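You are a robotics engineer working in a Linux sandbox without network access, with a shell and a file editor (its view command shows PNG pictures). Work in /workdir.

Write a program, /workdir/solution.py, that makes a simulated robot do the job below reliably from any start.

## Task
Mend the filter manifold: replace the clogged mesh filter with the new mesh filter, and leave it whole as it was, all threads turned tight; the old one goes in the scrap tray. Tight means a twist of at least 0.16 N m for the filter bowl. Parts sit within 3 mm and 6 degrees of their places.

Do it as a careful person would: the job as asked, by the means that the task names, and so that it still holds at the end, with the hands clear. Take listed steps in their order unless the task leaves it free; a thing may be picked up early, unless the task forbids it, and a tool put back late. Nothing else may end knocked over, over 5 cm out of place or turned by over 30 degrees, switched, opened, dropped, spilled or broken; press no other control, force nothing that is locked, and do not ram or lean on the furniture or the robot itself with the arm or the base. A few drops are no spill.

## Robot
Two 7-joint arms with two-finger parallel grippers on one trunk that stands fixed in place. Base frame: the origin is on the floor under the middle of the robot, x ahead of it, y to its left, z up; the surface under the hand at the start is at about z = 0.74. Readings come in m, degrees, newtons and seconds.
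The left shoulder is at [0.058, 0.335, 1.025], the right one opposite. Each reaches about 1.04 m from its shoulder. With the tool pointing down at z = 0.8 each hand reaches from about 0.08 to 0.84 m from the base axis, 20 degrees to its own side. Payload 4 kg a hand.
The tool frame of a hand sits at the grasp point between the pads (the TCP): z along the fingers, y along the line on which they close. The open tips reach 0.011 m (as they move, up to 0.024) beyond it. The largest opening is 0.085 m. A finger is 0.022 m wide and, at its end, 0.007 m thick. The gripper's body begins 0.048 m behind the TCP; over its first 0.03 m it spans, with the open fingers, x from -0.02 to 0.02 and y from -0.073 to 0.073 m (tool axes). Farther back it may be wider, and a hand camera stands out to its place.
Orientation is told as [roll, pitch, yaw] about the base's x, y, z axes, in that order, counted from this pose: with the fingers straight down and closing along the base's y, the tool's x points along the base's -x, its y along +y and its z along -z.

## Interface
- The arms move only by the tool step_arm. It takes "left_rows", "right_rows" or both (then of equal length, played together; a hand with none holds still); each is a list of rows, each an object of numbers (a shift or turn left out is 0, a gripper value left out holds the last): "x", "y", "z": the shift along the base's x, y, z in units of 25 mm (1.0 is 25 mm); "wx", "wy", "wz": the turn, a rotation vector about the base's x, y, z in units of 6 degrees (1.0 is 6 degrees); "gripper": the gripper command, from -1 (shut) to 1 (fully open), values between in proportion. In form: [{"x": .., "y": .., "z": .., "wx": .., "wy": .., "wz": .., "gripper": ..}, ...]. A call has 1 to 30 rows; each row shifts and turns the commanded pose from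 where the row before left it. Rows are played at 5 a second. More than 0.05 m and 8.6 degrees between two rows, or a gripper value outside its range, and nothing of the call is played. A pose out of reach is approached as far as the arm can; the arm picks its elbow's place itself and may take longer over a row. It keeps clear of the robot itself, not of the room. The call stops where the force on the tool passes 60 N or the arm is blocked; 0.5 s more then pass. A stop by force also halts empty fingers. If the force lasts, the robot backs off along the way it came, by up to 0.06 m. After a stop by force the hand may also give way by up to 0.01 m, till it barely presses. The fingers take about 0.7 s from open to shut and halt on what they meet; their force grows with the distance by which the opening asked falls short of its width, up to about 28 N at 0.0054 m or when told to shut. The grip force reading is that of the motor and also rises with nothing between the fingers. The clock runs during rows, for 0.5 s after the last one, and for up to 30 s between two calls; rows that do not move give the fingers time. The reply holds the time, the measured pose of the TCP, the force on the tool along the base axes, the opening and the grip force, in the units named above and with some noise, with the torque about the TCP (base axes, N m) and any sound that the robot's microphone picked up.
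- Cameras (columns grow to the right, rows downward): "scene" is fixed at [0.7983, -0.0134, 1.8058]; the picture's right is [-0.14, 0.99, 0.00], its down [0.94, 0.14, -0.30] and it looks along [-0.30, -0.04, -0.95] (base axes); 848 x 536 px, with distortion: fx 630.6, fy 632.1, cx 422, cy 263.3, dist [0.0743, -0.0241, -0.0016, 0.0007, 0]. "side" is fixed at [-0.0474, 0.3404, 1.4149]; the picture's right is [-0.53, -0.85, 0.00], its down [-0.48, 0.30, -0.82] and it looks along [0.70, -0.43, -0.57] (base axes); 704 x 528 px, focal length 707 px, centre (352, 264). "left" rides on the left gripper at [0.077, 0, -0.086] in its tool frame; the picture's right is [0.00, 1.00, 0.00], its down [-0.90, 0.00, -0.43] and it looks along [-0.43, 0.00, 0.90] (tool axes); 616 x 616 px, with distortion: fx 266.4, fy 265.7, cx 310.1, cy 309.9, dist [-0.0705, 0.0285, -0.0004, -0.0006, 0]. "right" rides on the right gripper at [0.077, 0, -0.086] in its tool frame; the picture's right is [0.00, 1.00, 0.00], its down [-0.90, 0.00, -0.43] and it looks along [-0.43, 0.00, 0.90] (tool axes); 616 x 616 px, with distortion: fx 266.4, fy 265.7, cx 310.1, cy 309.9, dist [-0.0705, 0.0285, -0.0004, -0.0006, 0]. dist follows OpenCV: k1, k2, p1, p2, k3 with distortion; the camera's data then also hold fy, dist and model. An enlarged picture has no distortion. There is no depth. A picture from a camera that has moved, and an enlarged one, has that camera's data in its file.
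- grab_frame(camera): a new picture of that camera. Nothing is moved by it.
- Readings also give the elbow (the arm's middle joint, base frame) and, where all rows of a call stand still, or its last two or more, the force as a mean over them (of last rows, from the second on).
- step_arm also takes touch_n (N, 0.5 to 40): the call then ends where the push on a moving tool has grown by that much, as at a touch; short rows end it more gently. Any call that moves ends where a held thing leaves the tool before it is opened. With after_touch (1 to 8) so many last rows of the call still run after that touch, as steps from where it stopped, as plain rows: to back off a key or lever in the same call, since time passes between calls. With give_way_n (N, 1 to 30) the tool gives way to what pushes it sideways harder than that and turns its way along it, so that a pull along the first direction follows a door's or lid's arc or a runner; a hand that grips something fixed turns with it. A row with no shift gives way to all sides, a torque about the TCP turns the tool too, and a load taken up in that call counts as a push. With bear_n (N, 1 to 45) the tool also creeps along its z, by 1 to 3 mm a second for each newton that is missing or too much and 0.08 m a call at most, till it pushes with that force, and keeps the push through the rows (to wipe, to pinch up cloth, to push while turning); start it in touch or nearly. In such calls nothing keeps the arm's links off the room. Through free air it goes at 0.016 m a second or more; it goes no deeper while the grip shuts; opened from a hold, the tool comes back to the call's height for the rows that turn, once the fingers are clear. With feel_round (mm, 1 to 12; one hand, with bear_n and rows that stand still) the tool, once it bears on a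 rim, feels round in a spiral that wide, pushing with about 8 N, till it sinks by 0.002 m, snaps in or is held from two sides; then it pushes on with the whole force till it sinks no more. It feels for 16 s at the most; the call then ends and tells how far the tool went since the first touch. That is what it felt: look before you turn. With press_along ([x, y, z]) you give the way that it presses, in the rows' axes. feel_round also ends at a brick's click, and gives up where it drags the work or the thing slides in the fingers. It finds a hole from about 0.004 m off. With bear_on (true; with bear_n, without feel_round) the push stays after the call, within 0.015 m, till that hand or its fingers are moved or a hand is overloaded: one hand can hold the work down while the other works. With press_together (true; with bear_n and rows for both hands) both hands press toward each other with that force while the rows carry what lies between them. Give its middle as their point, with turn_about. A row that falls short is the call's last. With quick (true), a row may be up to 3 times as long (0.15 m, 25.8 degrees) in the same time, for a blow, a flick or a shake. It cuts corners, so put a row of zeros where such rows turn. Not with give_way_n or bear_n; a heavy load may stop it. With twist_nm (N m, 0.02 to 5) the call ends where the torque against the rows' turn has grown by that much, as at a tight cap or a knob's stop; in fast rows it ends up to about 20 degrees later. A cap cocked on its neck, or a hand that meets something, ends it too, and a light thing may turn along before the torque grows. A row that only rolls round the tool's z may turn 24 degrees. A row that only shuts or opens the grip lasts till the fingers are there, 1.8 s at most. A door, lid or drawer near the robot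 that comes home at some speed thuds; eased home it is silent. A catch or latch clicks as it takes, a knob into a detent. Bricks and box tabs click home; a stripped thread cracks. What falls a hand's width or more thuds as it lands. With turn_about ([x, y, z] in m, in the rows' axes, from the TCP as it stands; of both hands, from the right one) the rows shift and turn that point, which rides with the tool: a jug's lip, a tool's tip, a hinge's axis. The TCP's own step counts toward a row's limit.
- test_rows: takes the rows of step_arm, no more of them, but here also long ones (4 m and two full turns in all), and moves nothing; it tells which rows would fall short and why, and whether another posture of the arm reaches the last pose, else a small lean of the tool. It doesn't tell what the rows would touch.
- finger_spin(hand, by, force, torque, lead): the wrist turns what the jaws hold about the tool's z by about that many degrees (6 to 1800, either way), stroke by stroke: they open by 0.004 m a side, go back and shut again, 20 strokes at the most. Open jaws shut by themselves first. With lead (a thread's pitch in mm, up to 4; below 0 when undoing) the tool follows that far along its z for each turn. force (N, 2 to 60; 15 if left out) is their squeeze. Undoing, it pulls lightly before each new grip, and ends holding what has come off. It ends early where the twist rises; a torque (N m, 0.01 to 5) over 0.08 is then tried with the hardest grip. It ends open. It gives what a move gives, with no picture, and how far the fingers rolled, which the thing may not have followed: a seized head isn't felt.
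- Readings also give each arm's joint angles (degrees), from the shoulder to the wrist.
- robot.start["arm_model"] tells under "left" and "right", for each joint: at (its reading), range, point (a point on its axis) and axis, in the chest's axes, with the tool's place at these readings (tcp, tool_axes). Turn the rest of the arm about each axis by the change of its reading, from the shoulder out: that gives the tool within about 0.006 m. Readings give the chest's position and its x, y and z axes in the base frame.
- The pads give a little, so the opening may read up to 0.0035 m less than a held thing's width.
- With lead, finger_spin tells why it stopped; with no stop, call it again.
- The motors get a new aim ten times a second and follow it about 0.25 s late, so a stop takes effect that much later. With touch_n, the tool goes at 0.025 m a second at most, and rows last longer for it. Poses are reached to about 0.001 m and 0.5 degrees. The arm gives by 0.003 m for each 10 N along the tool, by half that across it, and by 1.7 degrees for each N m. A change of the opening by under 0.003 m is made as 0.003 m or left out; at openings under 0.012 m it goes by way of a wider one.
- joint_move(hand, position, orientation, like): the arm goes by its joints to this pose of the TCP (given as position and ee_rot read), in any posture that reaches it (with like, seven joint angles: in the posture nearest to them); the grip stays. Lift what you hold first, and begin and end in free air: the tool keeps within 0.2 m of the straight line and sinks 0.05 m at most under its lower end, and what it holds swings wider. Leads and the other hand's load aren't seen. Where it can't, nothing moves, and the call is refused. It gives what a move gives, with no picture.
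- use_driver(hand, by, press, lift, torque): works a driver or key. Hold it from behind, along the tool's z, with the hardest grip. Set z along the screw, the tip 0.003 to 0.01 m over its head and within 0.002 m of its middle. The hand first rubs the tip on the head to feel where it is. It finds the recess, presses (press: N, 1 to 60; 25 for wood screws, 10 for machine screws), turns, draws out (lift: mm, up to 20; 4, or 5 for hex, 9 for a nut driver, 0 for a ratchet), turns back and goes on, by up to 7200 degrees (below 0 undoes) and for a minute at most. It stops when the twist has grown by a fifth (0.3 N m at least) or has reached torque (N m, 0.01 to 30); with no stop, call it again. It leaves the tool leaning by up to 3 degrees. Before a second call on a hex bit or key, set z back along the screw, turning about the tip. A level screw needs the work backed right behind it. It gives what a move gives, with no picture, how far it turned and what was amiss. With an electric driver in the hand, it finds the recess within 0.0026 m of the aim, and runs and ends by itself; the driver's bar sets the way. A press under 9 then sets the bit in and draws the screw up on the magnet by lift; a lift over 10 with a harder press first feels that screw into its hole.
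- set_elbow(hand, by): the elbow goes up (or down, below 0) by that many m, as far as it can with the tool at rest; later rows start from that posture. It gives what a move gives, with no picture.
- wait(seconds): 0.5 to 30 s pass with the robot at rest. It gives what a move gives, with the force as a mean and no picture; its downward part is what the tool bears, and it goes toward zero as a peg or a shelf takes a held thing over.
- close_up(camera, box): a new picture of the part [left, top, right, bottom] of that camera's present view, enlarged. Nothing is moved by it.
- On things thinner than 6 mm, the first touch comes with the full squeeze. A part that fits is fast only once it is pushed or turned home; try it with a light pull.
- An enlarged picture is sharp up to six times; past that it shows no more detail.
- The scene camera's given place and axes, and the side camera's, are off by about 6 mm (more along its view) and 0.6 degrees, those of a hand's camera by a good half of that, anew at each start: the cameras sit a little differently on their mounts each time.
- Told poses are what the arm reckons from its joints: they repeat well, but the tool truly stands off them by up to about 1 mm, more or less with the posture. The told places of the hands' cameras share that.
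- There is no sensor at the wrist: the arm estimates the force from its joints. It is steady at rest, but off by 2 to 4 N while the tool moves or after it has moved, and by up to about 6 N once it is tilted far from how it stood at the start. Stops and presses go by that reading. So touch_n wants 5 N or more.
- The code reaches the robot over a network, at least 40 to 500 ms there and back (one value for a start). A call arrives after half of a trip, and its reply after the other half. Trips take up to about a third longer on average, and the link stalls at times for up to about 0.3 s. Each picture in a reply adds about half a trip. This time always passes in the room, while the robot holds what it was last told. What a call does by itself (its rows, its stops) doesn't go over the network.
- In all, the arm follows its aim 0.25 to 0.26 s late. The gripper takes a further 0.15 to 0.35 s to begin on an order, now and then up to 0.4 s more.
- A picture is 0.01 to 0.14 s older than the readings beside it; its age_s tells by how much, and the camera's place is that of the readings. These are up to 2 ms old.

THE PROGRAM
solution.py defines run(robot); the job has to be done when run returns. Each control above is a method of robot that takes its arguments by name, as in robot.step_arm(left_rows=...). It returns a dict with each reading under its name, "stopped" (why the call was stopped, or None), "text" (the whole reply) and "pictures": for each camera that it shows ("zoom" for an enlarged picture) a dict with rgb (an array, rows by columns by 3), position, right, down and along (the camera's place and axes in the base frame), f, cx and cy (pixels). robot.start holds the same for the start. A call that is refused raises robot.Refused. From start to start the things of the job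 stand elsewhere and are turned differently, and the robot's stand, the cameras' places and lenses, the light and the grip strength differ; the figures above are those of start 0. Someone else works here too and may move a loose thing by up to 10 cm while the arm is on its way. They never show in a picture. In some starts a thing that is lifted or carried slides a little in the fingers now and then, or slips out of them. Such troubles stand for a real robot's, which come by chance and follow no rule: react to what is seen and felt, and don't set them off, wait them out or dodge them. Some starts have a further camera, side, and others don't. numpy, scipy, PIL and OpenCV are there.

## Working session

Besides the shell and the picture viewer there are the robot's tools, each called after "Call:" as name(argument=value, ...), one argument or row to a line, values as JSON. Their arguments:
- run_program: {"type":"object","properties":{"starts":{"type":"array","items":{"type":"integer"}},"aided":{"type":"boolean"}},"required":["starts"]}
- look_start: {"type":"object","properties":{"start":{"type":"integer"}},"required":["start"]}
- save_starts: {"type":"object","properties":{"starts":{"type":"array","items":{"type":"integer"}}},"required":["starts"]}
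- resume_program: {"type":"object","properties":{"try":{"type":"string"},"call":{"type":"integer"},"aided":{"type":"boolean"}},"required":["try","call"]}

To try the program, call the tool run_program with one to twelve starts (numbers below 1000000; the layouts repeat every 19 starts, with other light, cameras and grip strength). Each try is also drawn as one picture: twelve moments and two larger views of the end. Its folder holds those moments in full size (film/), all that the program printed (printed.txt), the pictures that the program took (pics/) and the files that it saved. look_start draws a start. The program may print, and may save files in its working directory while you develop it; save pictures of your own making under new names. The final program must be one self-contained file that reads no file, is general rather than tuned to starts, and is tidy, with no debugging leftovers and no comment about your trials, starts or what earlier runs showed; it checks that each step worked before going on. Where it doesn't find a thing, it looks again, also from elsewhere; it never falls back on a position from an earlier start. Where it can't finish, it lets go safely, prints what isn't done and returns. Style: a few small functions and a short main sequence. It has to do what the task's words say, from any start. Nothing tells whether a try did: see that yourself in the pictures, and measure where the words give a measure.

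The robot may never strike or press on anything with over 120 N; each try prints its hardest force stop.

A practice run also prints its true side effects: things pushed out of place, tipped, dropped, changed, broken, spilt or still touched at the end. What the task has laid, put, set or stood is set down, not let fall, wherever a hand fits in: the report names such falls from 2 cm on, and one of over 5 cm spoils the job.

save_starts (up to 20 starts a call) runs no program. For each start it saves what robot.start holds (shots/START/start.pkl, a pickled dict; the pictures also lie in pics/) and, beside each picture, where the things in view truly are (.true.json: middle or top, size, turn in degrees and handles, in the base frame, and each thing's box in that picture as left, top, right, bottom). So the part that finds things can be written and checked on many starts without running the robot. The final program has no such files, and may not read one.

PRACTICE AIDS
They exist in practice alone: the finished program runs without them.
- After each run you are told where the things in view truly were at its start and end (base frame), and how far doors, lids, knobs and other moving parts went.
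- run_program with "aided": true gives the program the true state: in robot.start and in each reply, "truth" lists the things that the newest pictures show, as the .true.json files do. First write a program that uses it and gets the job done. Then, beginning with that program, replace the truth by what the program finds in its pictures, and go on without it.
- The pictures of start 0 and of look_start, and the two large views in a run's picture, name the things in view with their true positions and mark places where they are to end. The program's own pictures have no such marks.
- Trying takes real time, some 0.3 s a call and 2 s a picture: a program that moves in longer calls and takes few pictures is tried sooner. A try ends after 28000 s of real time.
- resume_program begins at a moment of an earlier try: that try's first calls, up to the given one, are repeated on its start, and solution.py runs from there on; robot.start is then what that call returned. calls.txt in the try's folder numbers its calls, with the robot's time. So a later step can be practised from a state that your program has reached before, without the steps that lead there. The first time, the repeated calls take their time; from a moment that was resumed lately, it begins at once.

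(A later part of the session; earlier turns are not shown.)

```bash
cd /workdir && ls runs | tail -15 && ls runs/030_start188 && cat runs/030_start188/printed.txt && wc -l runs/030_start188/calls.txt && cmp src/main.py solution.py && echo same
```

```text
029_start179
029_start180
029_start181
030_start182
030_start183
030_start184
030_start185
030_start186
030_start187
030_start188
030_start189
030_start190
030_start191
030_start192
030_start193
calls.txt
film
film.png
pics
printed.txt
solution.py
Trying again: the filter bowl slipped out.
Stopped: the filter bowl is nowhere in reach. Not done: take off the bowl and the spring; put the clogged filter in the scrap tray; fit the new filter, the spring and the bowl, turned tight.
629 runs/030_start188/calls.txt
same
```

```bash
cd /workdir && sed -n 1,470p src/main.py
```

```text
"""Replace the clogged mesh filter of the filter manifold.

The hand cameras find the parts by fitting their outlines, and a height map of the bench keeps
the gripper clear of everything else. Each move of a part is checked by feel and by sight; a part
that is not where it should be is searched for and picked up as it lies.

A pose of a hand is [x, y, z, yaw, tilt]: the jaws always close along a level line, and the tilt
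swings the fingers from straight down toward the heading given by the yaw.
"""
from contextlib import suppress
from dataclasses import dataclass, replace
from functools import lru_cache
from itertools import chain, combinations, islice, product
from typing import Callable, NamedTuple

import cv2
import numpy as np
from scipy.optimize import least_squares
from scipy.spatial import cKDTree
from scipy.spatial.transform import Rotation

UP = np.array([0.0, 0.0, 1.0])
BENCH, BENCH_SIZE = 0.74, np.array([0.85, 1.4, 0])
BLOCK_TOP, TIGHT = 0.788, 0.841  # heights of the manifold's block, and of the bowl's centre when it is home
TRAY_FLOOR, TRAY_RIM = 0.743, 0.77
MAP_CORNER, MAP_CELL, MAP_SHAPE = np.array([-0.1, -1.0]), 0.002, (1000, 700)
MARGIN, HEADROOM = 0.015, 0.02  # kept beside and above things while travelling
SAG = 0.008  # more headroom for a held part, which may slide down in the jaws
FULL_GAP = 0.085
CAMERA_AXES = np.array([[0, -0.903, -0.43], [1, 0, 0], [0, -0.43, 0.903]])  # of a hand camera, in the tool frame
PITCH, STROKE = 0.002, 300  # of the bowl's thread; degrees in one turn of the wrist
TWIST = 0.3  # N m with which the bowl is tightened


class Mishap(Exception):
    """A step went wrong in a way that another try may mend."""


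class Slip(Mishap):
    """A part has left the jaws."""


class Unfinished(Exception):
    """The job cannot go on."""


class Place(NamedTuple):
    centre: np.ndarray
    axis: np.ndarray

    @property
    def stands(self):
        return abs(self.axis[2]) > 0.94


# ---------------------------------------------------------------- geometry

def length(vectors):
    return np.linalg.norm(vectors, axis=-1)


def unit(vectors):
    return vectors / (length(vectors)[..., None] + 1e-12)


def angle(first, second):
    return np.degrees(np.arccos(np.clip((unit(first) * unit(second)).sum(-1), -1, 1)))


def bearing(vector):
    return np.degrees(np.arctan2(vector[1], vector[0]))


def heading(yaw):
    return np.array([np.cos(np.radians(yaw)), np.sin(np.radians(yaw)), 0])


def wrapped(degrees):
    return (degrees + 180) % 360 - 180


def grid(*ranges):
    return np.array(list(product(*ranges)), float)


def tool_axes(poses):
    turns = Rotation.from_euler('ZY', poses[..., 3:].reshape(-1, 2) * [1, -1], degrees=True)
    return turns.as_matrix().reshape(*poses.shape[:-1], 3, 3) * [-1, 1, -1]


def resampled(poses, shift, turn):
    """The path through the poses, in even steps of at most this shift and turn."""
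    steps = np.diff(poses, axis=0)
    way = np.r_[0, np.cumsum(np.maximum(length(steps[:, :3]) / shift, length(steps[:, 3:]) / turn))]
    marks = np.linspace(0, way[-1], int(way[-1]) + 2)
    return np.column_stack([np.interp(marks, way, column) for column in np.transpose(poses)])


def tip_reach(gap):
    return 0.011 + 0.013 * np.sqrt(max(0, 1 - (gap / FULL_GAP) ** 2))


def gripper_boxes(gap):
    """Fingers and palm (the first eight), camera and wrist, as ranges along the tool's axes."""
    pad, tip = gap / 2, tip_reach(gap)
    half = [(-0.011, 0.011, pad, pad + 0.007, tip - 0.038, tip),
            (-0.011, 0.011, pad, pad + 0.014, tip - 0.045, tip - 0.007),
            (-0.02, 0.02, pad, pad + 0.027, -0.085, tip - 0.04),
            (-0.02, 0.02, 0, min(0.073, pad + 0.05), -0.085, -0.048)]
    other_half = [(a, b, -d, -c, e, f) for a, b, c, d, e, f in half]
    rest = [(0, 0.105, -0.02, 0.02, -0.125, -0.07),
            (0, 0.085, -0.045, 0.045, -0.17, -0.125),
            (-0.046, 0.046, -0.055, 0.055, -0.36, -0.085)]
    return np.reshape(half + other_half + rest, (-1, 3, 2))


@lru_cache
def gripper_points(*gaps):
    """Points all over the gripper's surface at these openings, in the tool frame."""
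    faces = []
    for box in np.vstack([gripper_boxes(gap) for gap in gaps]):
        points = grid(*(np.linspace(low, high, 2 + int((high - low) / 0.009)) for low, high in box))
        faces.append(points[(points[..., None] == box).any((1, 2))])
    return np.unique(np.vstack(faces), axis=0)


def slab(middle, yaw, xs, ys, top):
    """The upper corners of a box that is set out from a point along a heading."""
    corners = middle + grid(xs, ys) @ [heading(yaw), heading(yaw + 90)]
    return np.c_[corners[:, :2], np.full(4, top)]


def build_up(heights, points):
    """Raise the height map to the top of the points, all over their footprint."""
    cells = np.round((points[:, :2] - MAP_CORNER) / MAP_CELL).astype(np.int32)
    layer = cv2.fillConvexPoly(np.zeros_like(heights), cv2.convexHull(cells), points[:, 2].max())
    np.maximum(heights, layer, out=heights)


def look_up(heights, points):
    cells = np.round((points[..., :2] - MAP_CORNER) / MAP_CELL).astype(int)
    return heights[cells[..., 1].clip(0, MAP_SHAPE[0] - 1), cells[..., 0].clip(0, MAP_SHAPE[1] - 1)]


def lowest(poses, body, heights):
    """The least height of the TCP, for each pose, that keeps these tool points over the map."""
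    points = body @ np.swapaxes(tool_axes(poses), -1, -2)
    return (look_up(heights, points + poses[..., None, :3]) - points[..., 2]).max(-1)


# ---------------------------------------------------------------- the parts and how they look

def ramp(value, low, high):
    return np.clip((value - low) / (high - low), 0, 1)


def blur(image, sigma):
    return cv2.GaussianBlur(image, (0, 0), sigma)


def disc(size):
    return cv2.getStructuringElement(cv2.MORPH_ELLIPSE, (int(size) | 1,) * 2)


def blue(view, pixel):
    red, _, blue_ = cv2.split(blur(view.rgb, 1))
    return ramp((blue_ - red) / (blue_ + red + 0.15), 0.06, 0.16)


def black(view, pixel):
    rgb = blur(view.rgb, 1)
    red, green, blue_ = cv2.split(rgb)
    light = rgb.max(2)
    around = cv2.dilate(light, np.ones((3, 3)), iterations=max(2, round(0.002 / pixel)))
    dark = ramp(light, 0.48, 0.36)
    edge = ramp(light / (around + 0.01), 0.8, 0.6) * ramp(light, 0.7, 0.6)
    sheen = ramp(green - (red + blue_) / 2, 0.07, 0.04) * ramp(light, 0.95, 0.8)
    return np.maximum.reduce([dark, edge, sheen]) * ramp(np.abs(red - blue_), 0.22, 0.16)


def coiled(view, pixel):
    light = np.log(blur(view.rgb[..., [0, 2]].mean(2), 0.00022 / pixel) + 0.15)
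    wires = view.free * ramp(cv2.morphologyEx(light, cv2.MORPH_TOPHAT, disc(0.0032 / pixel)), 0.08, 0.16)
    coil = cv2.morphologyEx(wires, cv2.MORPH_CLOSE, disc(0.005 / pixel))
    return cv2.dilate(cv2.morphologyEx(coil, cv2.MORPH_OPEN, disc(0.0015 / pixel)), disc(0.001 / pixel))


def clogged(wall):
    return ramp(np.abs(blur(wall[12:-8], 1) - blur(wall[12:-8], 3)).mean(), 0.026, 0.042)


def clean(wall):
    return 1 - clogged(wall)


def striped(wall):
    along, around = (np.abs(np.diff(wall, axis=axis)).mean() + 1e-6 for axis in (0, 1))
    return ramp(along / around, 0.5, 1.8)


def ribbed(wall):
    top, bottom = (np.abs(np.diff(zone.mean(0), 2)).mean() + 1e-6 for zone in (wall[-15:-2], wall[2:15]))
    return ramp(top / bottom, 0.3, 1.5)


@dataclass(eq=False)
class Part:
    name: str
    cue: Callable  # how much each pixel of a view looks like it
    marks: Callable  # how much an unrolled wall looks like its own, the right way up
    profile: tuple  # rings of (height, radius, whether the wall above the ring shows the cue)
    surround: float  # width of the band round it that should not show the cue
    bore: float  # radius of the hole through it
    width: float  # opening of the jaws that hold it
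    hold: float  # where it is pinched, above its centre
    seat: float  # height of its centre when it is put on the manifold
    sure: float  # the belief that is enough there, where some of it is hidden

    def __post_init__(self):
        self.half, self.radius = self.profile[-1][0], self.profile[0][1]

    def extent(self, axis, direction=UP):
        """How far it reaches from its centre along a direction."""
        share = min(1, abs(axis @ direction))
        return self.half * share + self.radius * np.sqrt(1 - share ** 2)

    def rims(self, place):
        across = unit(np.cross(place.axis, [0.6, 0.48, 0.64]))
        turns = np.linspace(0, 2 * np.pi, 32, endpoint=False)[:, None]
        circle = np.cos(turns) * across + np.sin(turns) * np.cross(place.axis, across)
        return np.array([place.centre + h * place.axis + r * circle for h, r, _ in self.profile])

    def outline(self, place):
        return self.rims(place).reshape(-1, 3)


CAPPED = ((-0.038, 0.013, 1), (-0.0305, 0.013, 0), (0.0305, 0.013, 1), (0.038, 0.013, 0))
COIL = ((-0.01, 0.011, 1), (0.01, 0.011, 0))
COLLARED = ((-0.053, 0.0245, 1), (-0.036, 0.0245, 1), (-0.033, 0.022, 1), (0.05, 0.0225, 1), (0.053, 0.02, 0))
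NEW = Part('new mesh filter', blue, clean, CAPPED,
           surround=0.004, bore=0.0085, width=0.0258, hold=0.01, seat=0.826, sure=0.25)
OLD = replace(NEW, name='clogged mesh filter', marks=clogged)
SPRING = Part('filter spring', coiled, striped, COIL,
              surround=0.004, bore=0.008, width=0.0214, hold=0, seat=0.874, sure=0.28)
BOWL = Part('filter bowl', black, ribbed, COLLARED,
            surround=0.01, bore=0, width=0.0443, hold=0.024, seat=0.849, sure=0.45)


# ---------------------------------------------------------------- seeing

@dataclass
class View:
    """A pinhole picture, with its colours balanced and the gripper's own pixels marked as not free."""
    origin: np.ndarray
    axes: np.ndarray
    focal: float
    middle: np.ndarray
    rgb: np.ndarray = None
    free: np.ndarray = None

    def mounted(self, error):
        return replace(self, origin=self.origin + self.axes @ error[:3],
                       axes=self.axes @ Rotation.from_rotvec(error[3:]).as_matrix())

    def project(self, points):
        local = (points - self.origin) @ self.axes
        return local[..., :2] / np.maximum(local[..., 2:], 0.005) * self.focal + self.middle

    def on_level(self, pixels, z):
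        rays = np.insert((pixels - self.middle) / self.focal, 2, 1, axis=-1) @ self.axes.T
        return self.origin + rays * (z - self.origin[2]) / np.minimum(rays[..., 2:], -0.01)

    def pixel_size(self, point):
        return max((point - self.origin) @ self.axes[:, 2], 0.05) / self.focal

    def sample(self, image, points):
        return cv2.remap(image, self.project(points).astype(np.float32), None, cv2.INTER_LINEAR)


def fill(canvas, pixels, value):
    corners = np.round(pixels.reshape(-1, 2) * 16).astype(np.int32)
    cv2.fillConvexPoly(canvas, cv2.convexHull(corners), value, shift=4)


def draw(part, place, view, corner, shape):
    """The cue that the part would give in a window of the view."""
    canvas = np.zeros(shape, np.float32)
    rims = part.rims(place)
    eye = (view.origin - place.centre) @ place.axis
    for i in sorted(range(len(rims) - 1), key=lambda i: -abs(part.profile[i][0] - eye)):
        fill(canvas, view.project(rims[i:i + 2]) - corner, part.profile[i][2])
    if part.bore and abs(eye) > part.half:
        cap = rims[-2:] if eye > 0 else rims[:2]
        middles = cap.mean(1, keepdims=True)
        mouths = view.project(middles + unit(cap - middles) * part.bore) - corner
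        area, hole = cv2.intersectConvexConvex(*mouths.astype(np.float32))
        if area > 1:
            fill(canvas, hole, 0)
    return canvas


class Sight:
    """What one view shows of one part that is thought to be near a point."""

    def __init__(self, part, view, point):
        self.part, self.view, self.pixel = part, view, view.pixel_size(point)
        self.cue = part.cue(view, self.pixel).astype(np.float32)

    def window(self, place, margin):
        """Cue, free pixels, a way to draw the part and the pixel size, in a small window round a place."""
        pixel = self.view.pixel_size(place.centre)
        step = max(1, round(0.0008 / pixel))
        outline = self.view.project(self.part.outline(place))
        corner = np.floor(outline.min(0) - margin / pixel)
        size = np.minimum(np.ceil((outline.max(0) + margin / pixel - corner) / step), 400).astype(int)

        def shrink(image):
            return cv2.resize(image, size, interpolation=cv2.INTER_AREA)

        def cut(image):
            return shrink(cv2.warpAffine(image, np.c_[np.eye(2), -corner], size * step, flags=cv2.INTER_NEAREST))

        def model(other):
            return shrink(draw(self.part, other, self.view, corner, size[::-1] * step))

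        return cut(self.cue), cut(self.view.free), model, pixel * step

    def match(self, place, must_show=0.85):
        """Overlap, from 0 to 1, of the cue with the part drawn at this place."""
        cue, free, model, pixel = self.window(place, self.part.surround + 0.002)
        drawn = model(place)
        near = cv2.dilate(drawn, np.ones((3, 3)), iterations=max(1, round(self.part.surround / pixel))) > 0
        union = (np.maximum(cue, drawn) * free * near).sum()
        return (np.minimum(cue, drawn) * free).sum() / max(union, must_show * drawn.sum(), 1)

    def misfit(self, around, softness):
        """The blurred difference between cue and drawing, as a function of places near this one."""
        cue, free, model, pixel = self.window(around, 0.006 + 3 * softness)
        gain = 2e4 * pixel * np.sqrt(softness)
        return lambda place: gain * blur((model(place) - cue) * free, softness / pixel).ravel()

    def marks(self, place):
        """How well the wall that faces the camera bears the part's own marks."""
        facing = unit(np.cross(place.axis, np.cross(self.view.origin - place.centre, place.axis)))
        turns = np.linspace(-0.8, 0.8, 48)[:, None]
        arc = self.part.width / 2 * (np.cos(turns) * facing + np.sin(turns) * np.cross(place.axis, facing))
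        wall = place.centre + np.linspace(-0.9, 0.9, 48)[:, None, None] * self.part.half * place.axis + arc
        return self.part.marks(np.log(self.view.sample(blur(self.view.rgb.mean(2), 1), wall) + 0.1))

    def guesses(self, heights):
        """The best places, standing or lying on the map, for each strong patch of the cue."""
        part = self.part
        small = cv2.resize(self.cue * self.view.free, None, fx=0.25, fy=0.25, interpolation=cv2.INTER_AREA)
        heat = blur(small, part.radius / self.pixel / 4)
        peaks = np.argwhere((heat == cv2.dilate(heat, np.ones((7, 7)))) & (heat > 0.1))
        peaks = sorted(peaks, key=lambda peak: -heat[tuple(peak)])[:8]
        offset = part.half - 0.004 if part.cue is blue else 0
        for peak, level in product(peaks, (BENCH, BLOCK_TOP)):
            for axes in ([UP, -UP], [heading(yaw) for yaw in range(0, 360, 15)]):
                places = []
                for axis in axes:
                    height = level + part.extent(axis) + offset * axis[2]
                    place = Place(self.view.on_level(4 * peak[::-1] + 1.5, height) - offset * axis, axis)
                    if abs(look_up(heights, place.centre) - level) < 0.012:
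                        places.append(place)
                if places:
                    yield max(places, key=self.match)


def fit(sights, place, shifts, turns=()):
    """The place that suits the sights best; shifts and turns are how far it is likely to be off."""
    moves = np.array([np.r_[s, 0, 0, 0] for s in shifts] + [np.r_[0, 0, 0, np.radians(t)] for t in turns])
    sizes = length(moves * np.repeat([1, sights[0].part.half + 0.01], 3))

    def moved(amounts):
        twist = amounts @ moves
        return Place(place.centre + twist[:3], Rotation.from_rotvec(twist[3:]).apply(place.axis))

    def misfit(amounts):
        return np.concatenate([measure(moved(amounts)) for measure in measures])

    amounts = np.zeros(len(moves))
    for softness in (0.004, 0.002, 0.001):
        measures = [sight.misfit(moved(amounts), softness) for sight in sights]
        for _ in range(5):
            slope = np.array([(misfit(amounts + nudge) - misfit(amounts - nudge)) / (2 * nudge.max())
                              for nudge in np.diag(0.0006 / sizes)])
            step = np.linalg.solve(slope @ slope.T + np.eye(len(moves)), slope @ misfit(amounts) + amounts)
            size = np.abs(step * sizes).max() + 1e-9
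            amounts = amounts - step * min(1, 1.5 * softness / size)
            if size < softness / 15:
                break
    return moved(amounts)


def fit_resting(sights, place, rise=0.0005, lean=0):
    """Fit a part that rests on something: it may be shifted, and turned if it lies."""
    turns = [] if place.stands else [15 * UP]
    if lean:
        turns += list(lean * np.eye(3)[:2]) if place.stands else [lean * unit(np.cross(UP, place.axis))]
    return fit(sights, place, np.diag([0.03, 0.03, rise]), turns)


def belief(sights, place, must_show=0.85):
    """How surely the part is at this place, by the two sights that show it best."""
    beliefs = [sight.match(place, must_show) * (0.4 + 0.6 * sight.marks(place)) for sight in sights]
    return np.mean(sorted(beliefs)[-2:]) if sights else 0


def recognise(sights, guesses):
    """The most believable place that a fit of all sights reaches from one of the guesses."""
    def refined(place):
        matches = [sight.match(place) for sight in sights]
        clear = [sight for sight, match in zip(sights, matches) if match >= 0.6 * max(matches)]
        if len(clear) == 1:
            return fit_resting(clear, place)
        centre, axis = fit_resting(clear, place, 0.008, 5)
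        if abs(axis[2]) > 0.985:
            return fit_resting(clear, Place(centre, UP * np.sign(axis[2])), 0.008)
        return Place(centre, unit(axis * [1, 1, abs(axis[2]) > 0.07]))

    ranked = sorted(guesses, key=lambda place: -belief(sights, place))
    best = max(map(refined, ranked[:4]), key=lambda place: belief(sights, place))
    return max(map(refined, [best, Place(best.centre, -best.axis)]), key=lambda place: belief(sights, place))


def is_green(rgb, by=1.08):
    return rgb[..., 1] > by * rgb[..., [0, 2]].max(-1)


def specks(view):
    """Pixels of the light specks on the bench."""
    ground = cv2.medianBlur((ramp(view.rgb, 0, 2) * 255).astype(np.uint8), 31) / 127.5 + 0.01
    gain = (view.rgb / ground).min(2)
    clear = cv2.erode((is_green(ground) & (blur(gain, 1) > 0.8)).astype(np.uint8), np.ones((15, 15)))
    _, _, stats, middles = cv2.connectedComponentsWithStats((blur(gain, 0.8) > 1.13).astype(np.uint8))
    found = [m for m, area in zip(middles, stats[:, 4]) if 6 < area < 300 and clear[int(m[1]), int(m[0])]]
    return np.reshape(found, (-1, 2))


def mount_error(views):
    """The error of the camera's mount that makes all views agree about the specks on the bench."""
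    marks = [specks(view) for view in views]

    def on_bench(error):
        return [view.mounted(error).on_level(pixels, BENCH)[:, :2] for view, pixels in zip(views, marks)]

    def misfit(error):
        points = on_bench(error)
        return np.concatenate([(points[i][a] - points[j][b]).ravel() for i, j, a, b in pairs] + [0.04 * error])

    error = np.zeros(6)
    for reach in (0.025, 0.012, 0.005, 0.002):
        points, pairs = on_bench(error), []
        for i, j in combinations(range(len(views)), 2):
            distances, nearest = cKDTree(points[j]).query(points[i])
            pairs.append((i, j, distances < reach, nearest[distances < reach]))
        error = least_squares(misfit, error, loss='cauchy', f_scale=reach / 5, x_scale=0.003).x
    return error


def see_bench(views):
    """The middle of the green bench top."""
    step = 0.005
    cells = grid(np.arange(260) * step, np.arange(-200, 200) * step, [BENCH]).reshape(260, 400, 3)
    votes = sum(v.sample(np.where(is_green(blur(v.rgb, 2), 1.11), v.free, -v.free), cells) for v in views)
    top = np.ones(np.round(BENCH_SIZE[:2] / step).astype(int), np.float32)
    scores = cv2.matchTemplate(votes.clip(-1, 1), top, cv2.TM_CCORR)
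    return cells[np.unravel_index(scores.argmax(), scores.shape)] + BENCH_SIZE / 2
```

```bash
cd /workdir && sed -n 470,930p src/main.py
```

```text
def surroundings(bench):
    """The robot's own trunk, and walls along the other three edges of the bench, as boxes."""
    depth, width, _ = BENCH_SIZE / 2 - 0.01
    walls = [slab(bench, yaw, (out, 2), (-2, 2), 1.2) for yaw, out in ((0, depth), (90, width), (270, width))]
    return [slab(np.zeros(3), 0, (-0.1, 0.17), (-0.6, 0.6), 0.9), *walls]


def see_tray(view):
    """Middle, yaw and half sizes of the red tray, if the view shows the whole of it."""
    red, green, blue_ = cv2.split(blur(view.rgb, 1))
    mask = ((red > 1.5 * green) & (blue_ > 0.62 * green) & (view.free > 0)).astype(np.uint8)
    patches, _ = cv2.findContours(cv2.morphologyEx(mask, cv2.MORPH_CLOSE, disc(7)), cv2.RETR_EXTERNAL,
                                  cv2.CHAIN_APPROX_SIMPLE)
    for patch in filter(lambda patch: cv2.contourArea(patch) > 1000, patches):
        foot, rim = (cv2.convexHull(np.float32(1000 * view.on_level(patch, z)[..., :2])) for z in (BENCH, TRAY_RIM))
        area, shared = cv2.intersectConvexConvex(foot, rim)
        if area > 10000:
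            middle, sizes, yaw = cv2.minAreaRect(shared)
            if 115 < min(sizes) and 132 < max(sizes) < 170:
                return np.r_[middle, 0] / 1000, yaw, np.array(sizes) / 2000
    return None


def see_leaflet(view):
    """The leaflet that stands behind the work, as a flight of steps; none if there is no such sheet."""
    rgb = blur(view.rgb, 1)
    paper = ramp(rgb.min(2) / (rgb.max(2) + 0.01), 0.82, 0.9) * ramp(rgb.min(2), 0.6, 0.9)
    contrast = (paper - is_green(rgb) * ramp(rgb[..., 1], 0.5, 0.7)).astype(np.float32) * view.free
    back, side = grid(np.arange(-0.0275, 0.08, 0.005), np.arange(-0.26, 0.27, 0.02)).T
    signs = np.where((back > 0) & (np.abs(side) < 0.21), 1, -1)
    rise = BENCH + 2 * back.clip(0)
    best = np.array([0.82, 0, 0])
    for scale in (1, 0.2, 0.04):
        tries = best + scale * grid(np.linspace(-0.2, 0.2, 21), np.linspace(-0.4, 0.4, 15), np.linspace(-30, 30, 13))
        points = (tries[:, :2] @ [1, 1j])[:, None] + np.exp(1j * np.radians(tries[:, 2:])) * (back + 1j * side)
        scores = view.sample(contrast, np.dstack(np.broadcast_arrays(points.real, points.imag, rise))) @ signs
        best = tries[scores.argmax()]
    if scores.max() < 0.3 * len(signs):
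        return []
    return [slab(best * [1, 1, 0], best[2], (depth, 0.2), (-0.22, 0.22), BENCH + 2 * depth + 0.004)
            for depth in np.arange(0, 0.135, 0.004)]


def see_manifold(views, axis):
    """The manifold's body as boxes, turned to the brass fittings at its two ends."""
    offsets = grid(*[np.arange(-0.08, 0.08, 0.002)] * 2, [0])
    offsets = offsets[np.abs(length(offsets) - 0.067) < 0.012]
    red, green, blue_ = np.mean([v.sample(v.rgb, (axis + offsets + 0.768 * UP)[None])[0] for v in views], 0).T
    brass = ramp((red - blue_) * (red > green), 0.1, 0.3)
    yaw = wrapped(np.degrees(np.angle(brass @ (offsets @ [1, 1j, 0]) ** 2)) + 180) / 2
    boxes = [((-0.052, 0.052), (-0.079, 0.079), 0.749), ((-0.03, 0.03), (-0.049, 0.049), BLOCK_TOP),
             ((-0.044, 0), (0.01, 0.042), 0.785), ((-0.01, 0.01), (-0.076, 0.076), 0.778),
             ((-0.02, 0.02), (-0.02, 0.02), 0.797), ((-0.003, 0.003), (-0.003, 0.003), 0.878)]
    return [slab(axis, yaw, *box) for box in boxes]


def see_bare(views, spots):
    """Those of the spots that have bare bench all round them in one of the views."""
    around = spots[:, None] + grid(*[np.linspace(-0.04, 0.04, 9)] * 2, [0])
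    shares = [view.sample(is_green(blur(view.rgb, 2)) * view.free, around).mean(1) for view in views]
    return spots[np.max(shares, 0) > 0.93]


# ---------------------------------------------------------------- a hand and its camera

class Hand:
    def __init__(self, robot, side):
        self.robot, self.side, self.reply = robot, side, robot.start
        self.sign = 1 if side == 'left' else -1
        self.shoulder = np.array([0.058, 0.335 * self.sign, 1.025])
        self.home = np.array([0.36, 0.48 * self.sign, 1.12, 50 * self.sign, 0])
        self.station = np.array([0.48, 0.15 * self.sign, 1.0])  # in easy reach, whichever way the wrist is turned
        self.lens = robot.start['pictures'][side]
        self.mount, self.balance, self.first_views = np.zeros(6), 1, []

    @property
    def gap(self):
        return self.reply[f'{self.side}_finger_gap']

    @property
    def position(self):
        return np.array(self.reply[f'{self.side}_position'])

    @property
    def axes(self):
        return Rotation.from_euler('xyz', self.reply[f'{self.side}_ee_rot'], degrees=True).as_matrix() * [-1, 1, -1]

    @property
    def pose(self):
        return np.r_[self.position, wrapped(bearing(self.axes[:, 1]) - 90), bearing(-self.axes[2, ::-2])]

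    def holds(self, part):
        return abs(self.gap - part.width) < 0.003

    def yaw_at(self, point, turn):
        """The yaw that is turned this far outward from the arm's line to a point."""
        return bearing(point - self.shoulder) + self.sign * turn

    def strain(self, poses):
        """How hard poses are on the arm's reach and wrist, with the elbow up; 1 is the limit."""
        axes = tool_axes(poses)
        line = poses[..., :3] - 0.3095 * axes[..., 2] - self.shoulder
        reach, sideways = length(line), unit(np.cross(UP, line))
        cosine = np.clip((reach ** 2 + 0.3143 ** 2 - 0.4208 ** 2) / (2 * reach * 0.3143), -1, 1)[..., None]
        forearm = cosine * unit(line) - np.sqrt(1 - cosine ** 2) * np.cross(unit(line), sideways)
        hinge = np.cross(forearm, axes[..., 2])
        return np.maximum.reduce([1 + 2 * (reach - 0.72), 1 + 2 * (0.33 - reach), 1 + 4 * (0.2 - length(line[..., :2])),
                                  angle(sideways, heading(90 + 20 * self.sign)) / 80, angle(hinge, sideways) / 120,
                                  np.abs(angle(forearm, axes[..., 2]) - 70) / 42, angle(hinge, -axes[..., 1]) / 158])

    def step(self, rows, **options):
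        """Play rows; tell whether they all ran."""
        for first in range(0, len(rows), 30):
            self.reply = self.robot.step_arm(**{f'{self.side}_rows': rows[first:first + 30]}, **options)
            if self.reply['stopped']:
                return False
        return True

    def follow(self, poses, pace=0.03, **options):
        """Go through the poses; tell whether nothing stopped the hand."""
        path = np.vstack([self.pose, poses])
        path[:, 3] = np.unwrap(path[:, 3], period=360)
        path = resampled(path, pace, 7.5)
        axes = Rotation.from_matrix([self.axes, *tool_axes(path[1:])])
        turns = (axes[1:] * axes[:-1].inv()).as_rotvec(degrees=True)
        steps = np.c_[np.diff(path[:, :3], axis=0) / 0.025, turns / 6]
        return self.step([dict(zip(('x', 'y', 'z', 'wx', 'wy', 'wz'), row)) for row in steps.tolist()], **options)

    def at_height(self, z):
        return np.r_[self.position[:2], z, self.pose[3:]]

    def lower(self, pose, beyond=0):
        """Go down to a pose, or a little beyond, till something is met; tell how far above it the hand ends."""
        while True:
            before = self.position[2]
            free = self.follow([pose - beyond * np.eye(5)[2]], 0.005, touch_n=7)
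            if free or min(self.position[2] - pose[2], before - self.position[2]) < 0.003:
                return self.position[2] - pose[2]

    def feel_in(self):
        """Feel round, pressing lightly downward, till what is held sinks into its seat."""
        self.step([{'z': 0}] * 3, bear_n=10, feel_round=6, press_along=[0, 0, -1])

    def roll(self, degrees):
        rows = int(abs(degrees) / 23.5) + 1
        return self.step([{'wz': degrees / rows / 6}] * rows)

    def jaws(self, gap):
        self.step([{'gripper': 2 * gap / FULL_GAP - 1}])

    def go_home(self):
        self.jaws(FULL_GAP)
        try:
            self.reply = self.robot.joint_move(hand=self.side, position=self.home[:3].tolist(),
                                               orientation=[0, 0, 50 * self.sign], like=[-43, 4, -17, 89, 1, 87, 156])
        except self.robot.Refused:
            self.follow([self.home])

    def camera(self):
        return View(self.position + self.axes @ [0.077, 0, -0.086], self.axes @ CAMERA_AXES,
                    self.lens['f'], np.array([self.lens['cx'], self.lens['cy']]))

    def faces(self, points):
        camera = self.camera()
        central = (np.abs(camera.project(points) - [310, 200]) < [220, 120]).all(-1)
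        return central & (np.abs(length(points - camera.origin) - 0.37) < 0.13)

    def view(self, point=None, radius=None):
        """A picture taken at rest: of all that the camera sees, or enlarged round a point."""
        self.reply = self.robot.wait(seconds=0.5)
        size = len(self.lens['rgb'])
        middle, half = np.full(2, size / 2), size / 2
        if point is not None:
            half = np.clip(radius / self.camera().pixel_size(point), size / 12, half)
            middle = np.clip(self.camera().project(point), half, size - half)
        box = np.round(np.r_[middle - half, middle + half]).astype(int).tolist()
        picture = self.robot.close_up(camera=self.side, box=box)['pictures']['zoom']
        view = View(np.array(picture['position']), np.column_stack([picture[k] for k in ('right', 'down', 'along')]),
                    picture['f'], np.array([picture['cx'], picture['cy']]),
                    (picture['rgb'] * self.balance).astype(np.float32),
                    np.ones(picture['rgb'].shape[:2], np.float32)).mounted(self.mount)
        for box in gripper_boxes(self.gap)[:8]:
            fill(view.free, view.project(self.position + grid(*box + [-0.0012, 0.0012]) @ self.axes.T), 0)
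        return view

    def calibrate(self):
        """Look at the bench from all round, to learn the camera's colour cast and how it sits."""
        self.follow([[0.5, 0.05 * self.sign, 1.08, 0, 38]], 0.045)
        views = [self.view()]
        self.follow([np.r_[self.station, self.yaw_at(self.station, 45), 0]])
        for turn in (90, 90, 90, -270):
            views.append(self.view())
            self.roll(self.sign * turn)
        bench = np.median([view.rgb[:len(view.rgb) // 2] for view in views], axis=(0, 1, 2))
        self.balance = np.float32([0.85, 1, 0.8] / bench)
        views = [replace(view, rgb=view.rgb * self.balance) for view in views]
        self.mount = mount_error(views)
        self.first_views = [view.mounted(self.mount) for view in views]

    def level(self, excess):
        """Correct the camera's mount, if it shows things this much too high."""
        self.mount[:3] += excess * CAMERA_AXES[2]

    def route(self, start, end, body, heights):
        """A path that climbs once, just enough to clear the map, and that the arm can follow; or None."""
        short = wrapped(end[3] - start[3])
        for share, turn in product((None, 0.5, 0, 1), (short, short - np.copysign(360, short))):
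            stops = [start, np.r_[end[:3], start[3] + turn, end[4]]]
            if share is not None:
                stops.insert(1, np.r_[self.station - 0.05 * UP, start[3] + share * turn, 0])
            path = resampled(stops, 0.012, 4)
            z = np.maximum(path[:, 2], lowest(path, body, heights) + HEADROOM)
            z = np.maximum.reduce([z, np.r_[z[1:], 0], np.r_[0, z[:-1]]])
            path[:, 2] = np.minimum(np.maximum.accumulate(z), np.maximum.accumulate(z[::-1])[::-1])
            if self.strain(path).max() < max(1.02, self.strain(path[0]) + 0.02):
                return np.vstack([path, np.r_[end[:3], path[-1, 3:]]])
        return None


# ---------------------------------------------------------------- grasps

class Hold(NamedTuple):
    """A part in the jaws, with its place in the tool frame."""
    part: Part
    place: Place

    def poses(self, spots, yaws, lean):
        """Poses that rest the part on the spots, its axis leaning so far from upright toward the yaw."""
        tilt = wrapped(bearing(-self.place.axis[::-2]) - lean)
        poses = np.array([np.r_[spot, yaw, tilt] for spot, yaw in product(spots, yaws)])
        poses[:, :3] += (self.part.radius if lean else self.part.half) * UP - tool_axes(poses) @ self.place.centre
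        return poses


def hold_at(part, place, position, axes):
    return Hold(part, Place((place.centre - position) @ axes, place.axis @ axes))


def grasps(part, place, tilt):
    """Poses that pinch the part at this tilt, with the finger tips short of what it rests or will rest on."""
    end = max(0, part.half - 0.013)
    yaws = range(0, 360, 15) if place.stands else bearing(place.axis) + np.array([0, 180])
    for yaw, hold in product(yaws, {part.hold} if place.stands else {part.hold, end, 0, -end}):
        axes = tool_axes(np.array([0, 0, 0, yaw, tilt]))
        tip = hold * place.axis + 0.015 * axes[:, 2]
        for up in (place.axis, UP):
            tip += up * max(0, 0.003 - part.extent(place.axis, up) - tip @ up + 0.011 * abs(axes[:, 0] @ up))
        yield np.r_[place.centre + tip - tip_reach(part.width) * axes[:, 2], yaw, tilt], abs(hold - part.hold)


def rakes(part, place, way):
    """Poses from which the shut finger tips roll a lying part by its top, or push it by its end, this way."""
    poses = np.c_[np.zeros((60, 3)), grid(bearing(way) + np.arange(0, 360, 30), (-20, 0, 15, 30, 45))]
    axes = tool_axes(poses)
    edge = tip_reach(0) * axes[..., 2] - 0.011 * axes[..., 0] * np.sign(axes[:, 2:, 0].round(3))
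    lengthwise = abs(way @ place.axis) > 0.7
    poses[:, :3] = place.centre - edge + (-(part.half + 0.025) * way if lengthwise else (part.width / 2 - 0.003) * UP)
    return poses


class Goal(NamedTuple):
    name: str
    spots: Callable  # points on which a part may be set down there, the best first
    has: Callable  # whether a part is there


class Plan(NamedTuple):
    grasp: np.ndarray
    opening: float
    spot: np.ndarray
    yaw: float
    lean: float


# ---------------------------------------------------------------- the job

class Job:
    def __init__(self, robot):
        self.right, self.left = Hand(robot, 'right'), Hand(robot, 'left')
        self.hand = self.main = self.right  # the hand in use, and the one that works the thread
        self.fixtures = np.full(MAP_SHAPE, BENCH, np.float32)
        self.places, self.last_pick = {}, np.zeros(3)
        self.bench = self.axis = self.tray = self.bare = self.held = None
        self.aside = Goal('set aside', self.bench_spots, self.is_aside)
        self.scrap = Goal('in the scrap tray', self.tray_spots, self.is_in_tray)
        self.manifold = Goal('on the manifold', self.seat_spots, self.is_seated)

    @property
    def hands(self):
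        return (self.right, self.left) if self.main is self.right else (self.left, self.right)

    # where things are and where they go

    def heights(self, margin=0, without=()):
        heights = self.fixtures.copy()
        for part, place in self.places.items():
            if part not in without:
                build_up(heights, part.outline(place))
        if self.tray:
            middle, yaw, (x, y) = self.tray
            for turn, out, side in ((0, x, y), (90, y, x), (180, x, y), (270, y, x)):
                build_up(heights, slab(middle, yaw + turn, (out - 0.005, out), (-side, side), TRAY_RIM))
        return cv2.dilate(heights, disc(2 * margin / MAP_CELL))

    def seat(self, part):
        return Place(self.axis + part.seat * UP, UP)

    def seat_spots(self, part):
        return [self.axis + (part.seat - part.half) * UP]

    def tray_spots(self, part):
        middle, yaw, _ = self.tray
        offsets = sorted(grid(*[(0, -0.025, 0.025)] * 2), key=length)
        return middle + TRAY_FLOOR * UP + np.array(offsets) @ [heading(yaw), heading(yaw + 90)]

    def bench_spots(self, part):
        spots = self.bare[look_up(self.heights(0.08, [part]), self.bare) < BENCH + 0.001]
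        for place in self.places.values():
            spots = spots if place.stands else spots[length(spots - place.centre) > 0.15]
        handy = self.axis + 0.16 * heading(bearing(self.main.shoulder - self.axis))
        return spots[np.argsort(length((spots - handy)[:, :2]))[:12]]

    def is_over_bench(self, points):
        return (np.abs(points - self.bench) < BENCH_SIZE / 2)[..., :2].all(-1)

    def is_on_stem(self, part):
        centre, axis = self.places[part]
        return length((centre - self.axis)[:2]) < 0.01 and -0.014 < centre[2] - part.seat < 0.008 and axis[2] > 0.97

    def is_seated(self, part):
        return self.is_on_stem(part) and length((self.places[part].centre - self.axis)[:2]) < 0.0023

    def is_aside(self, part):
        return length(self.places[part].centre[:2] - self.axis[:2]) > 0.04

    def is_in_tray(self, part):
        middle, yaw, halves = self.tray
        offset = (self.places[part].centre - middle) @ np.transpose([heading(yaw), heading(yaw + 90)])
        return (np.abs(offset) < halves - 0.01).all() and self.places[part].centre[2] < 0.79

    # getting about

    def clearance(self, held):
        """The points that travel with the hand and the map that they must stay over."""
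        if held:
            body = np.vstack([gripper_points(held.part.width), held.part.outline(held.place)])
            heights = self.heights(MARGIN, [held.part])
            return body, heights + SAG * (heights > BENCH + 0.001)
        return gripper_points(FULL_GAP, 0.045), np.maximum(self.heights(MARGIN), BENCH + 2 * BOWL.half)

    def above(self, poses, held):
        """The poses, lifted to where the hand can travel."""
        lifted = poses.copy()
        lifted[..., 2] = np.maximum(poses[..., 2], lowest(poses, *self.clearance(held)) + HEADROOM)
        return lifted

    def check_hold(self):
        if self.held and not self.hand.holds(self.held.part):
            raise Slip(f'the {self.held.part.name} slipped out')

    def rise(self):
        clear = self.above(self.hand.pose, self.held)
        free = clear[2] < self.hand.position[2] + 0.002 or self.hand.follow([clear], 0.012 if self.held else 0.025)
        self.check_hold()
        if not free:
            raise Mishap('the hand could not rise')

    def travel(self, pose):
        self.rise()
        path = self.hand.route(self.hand.pose, pose, *self.clearance(self.held))
        if path is None:
            raise Mishap('the arm has no way to get there')
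        free = self.hand.follow(path, 0.03 if self.held else 0.04)
        if free and length(self.hand.position - pose[:3]) > 0.001:
            free = self.hand.follow([pose])
        self.check_hold()
        if not free or length(self.hand.position - pose[:3]) > 0.005:
            raise Mishap('the hand did not get there')

    def park(self):
        station = self.hand.station
        with suppress(Mishap):
            self.travel(np.r_[station + 0.12 * UP, self.hand.yaw_at(station, 45), 0])
        self.hand.go_home()

    def use(self, hand):
        if hand is not self.hand:
            self.park()
            self.hand = hand
        if not hand.first_views:
            hand.calibrate()

    def face(self, point, distance, turn, tilt=0):
        """Go where the camera faces a point, about at this turn and tilt of the hand; tell whether it could."""
        changes = grid(range(-30, 31, 15), range(-60, 51, 10))
        poses = np.c_[np.zeros((len(changes), 3)), changes + [self.hand.yaw_at(point, turn), 0]]
        poses[:, :3] = point - distance * tool_axes(poses)[..., 2]
        lifted = self.above(poses, None)
        costs = np.abs(changes - [0, tilt]) @ [1 / 30, 1 / 15] + (lifted - poses)[:, 2] / 0.04
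        costs[(self.hand.strain(lifted) > 1) | (lifted[:, 2] > poses[:, 2] + 0.1)] = np.inf
        if costs.min() < np.inf:
            with suppress(Mishap):
                self.travel(lifted[costs.argmin()])
                return True
        return False

    # finding the parts

    def sight(self, part, point):
        return Sight(part, self.hand.view(point, 0.025 + 1.3 * part.half), point)

    def bench_only(self, sight):
        """The sight with all that lies beyond the edges of the bench left out."""
        pixels = np.indices(sight.view.free.shape[::-1]).T
        sight.view.free *= self.is_over_bench(sight.view.on_level(pixels, BENCH))
        return sight

    def inspect(self, part, guess, heights):
        """Look at a place from all sides, and once more if the part shows beside it; note where it is, if seen."""
        for _ in range(2):
            stops = (turn for turn in (45, 135, 225, 315, 270, 180, 90)
                     if self.face(guess.centre, 0.13, turn, 20 if part is SPRING else 0))
            sights = [self.bench_only(self.sight(part, guess.centre)) for _ in islice(stops, 4)]
            if not sights:
                return False
            place = recognise(sights, [guess, *(other for sight in sights for other in sight.guesses(heights))])
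            if belief(sights, place) < 0.55 or place.centre[2] - part.extent(place.axis) < heights.min() - 0.01:
                return False
            if length(place.centre - guess.centre) < 0.02:
                break
            guess = place
        self.places[part] = place if part is BOWL or place.axis[2] > 0 else Place(place.centre, -place.axis)
        return True

    def sweep(self, part, cells, near, turn):
        """Sights of a part that cover those cells of the bench that the hand can face, outward from a point."""
        point, reach = near, grid(*[(-0.02 - part.half, 0, 0.02 + part.half)] * 2, [0])
        while len(cells):
            order = np.argsort(length(cells - near) + length(cells - point) - self.hand.faces(cells))
            point, cells = cells[order[0]], cells[order[1:]]
            if self.hand.faces(point) or self.face(point, 0.27, turn, 15):
                view = self.hand.view(point, 0.09 + 3.5 * part.half)
                cells = cells[view.sample(view.free, np.vstack([point, cells])[:, None] + reach).min(1)[1:] < 0.5]
                for other, place in self.places.items():
                    fill(view.free, view.project(other.outline(place)), 0)
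                yield self.bench_only(Sight(part, view, point))

    def candidates(self, part, near, heights):
        """Places that look like the part: first round a point, then all over the bench, from ever new sides."""
        cells, near = grid(np.arange(0.2, 1, 0.05), np.arange(-0.8, 0.81, 0.05), [BENCH]), np.r_[near[:2], BENCH]
        cells = cells[self.is_over_bench(cells) & (look_up(heights, cells) < BLOCK_TOP + 0.02)]
        close, right_side, left_side = length(cells - near) < 0.3, cells[:, 1] < 0.3, cells[:, 1] > 0.1
        for hand, chosen, turn in ((self.main, close, 45), (self.right, right_side, 135), (self.left, left_side, 135),
                                   (self.right, right_side, 315), (self.left, left_side, 315)):
            self.use(hand)
            for sight in self.sweep(part, cells[chosen], near, turn):
                places = [fit_resting([sight], place) for place in sight.guesses(heights) if sight.match(place) > 0.3]
                likely = [place for place in places if sight.match(place) > 0.55 or belief([sight], place) > 0.4]
                yield from sorted(likely, key=lambda place: -belief([sight], place))
```

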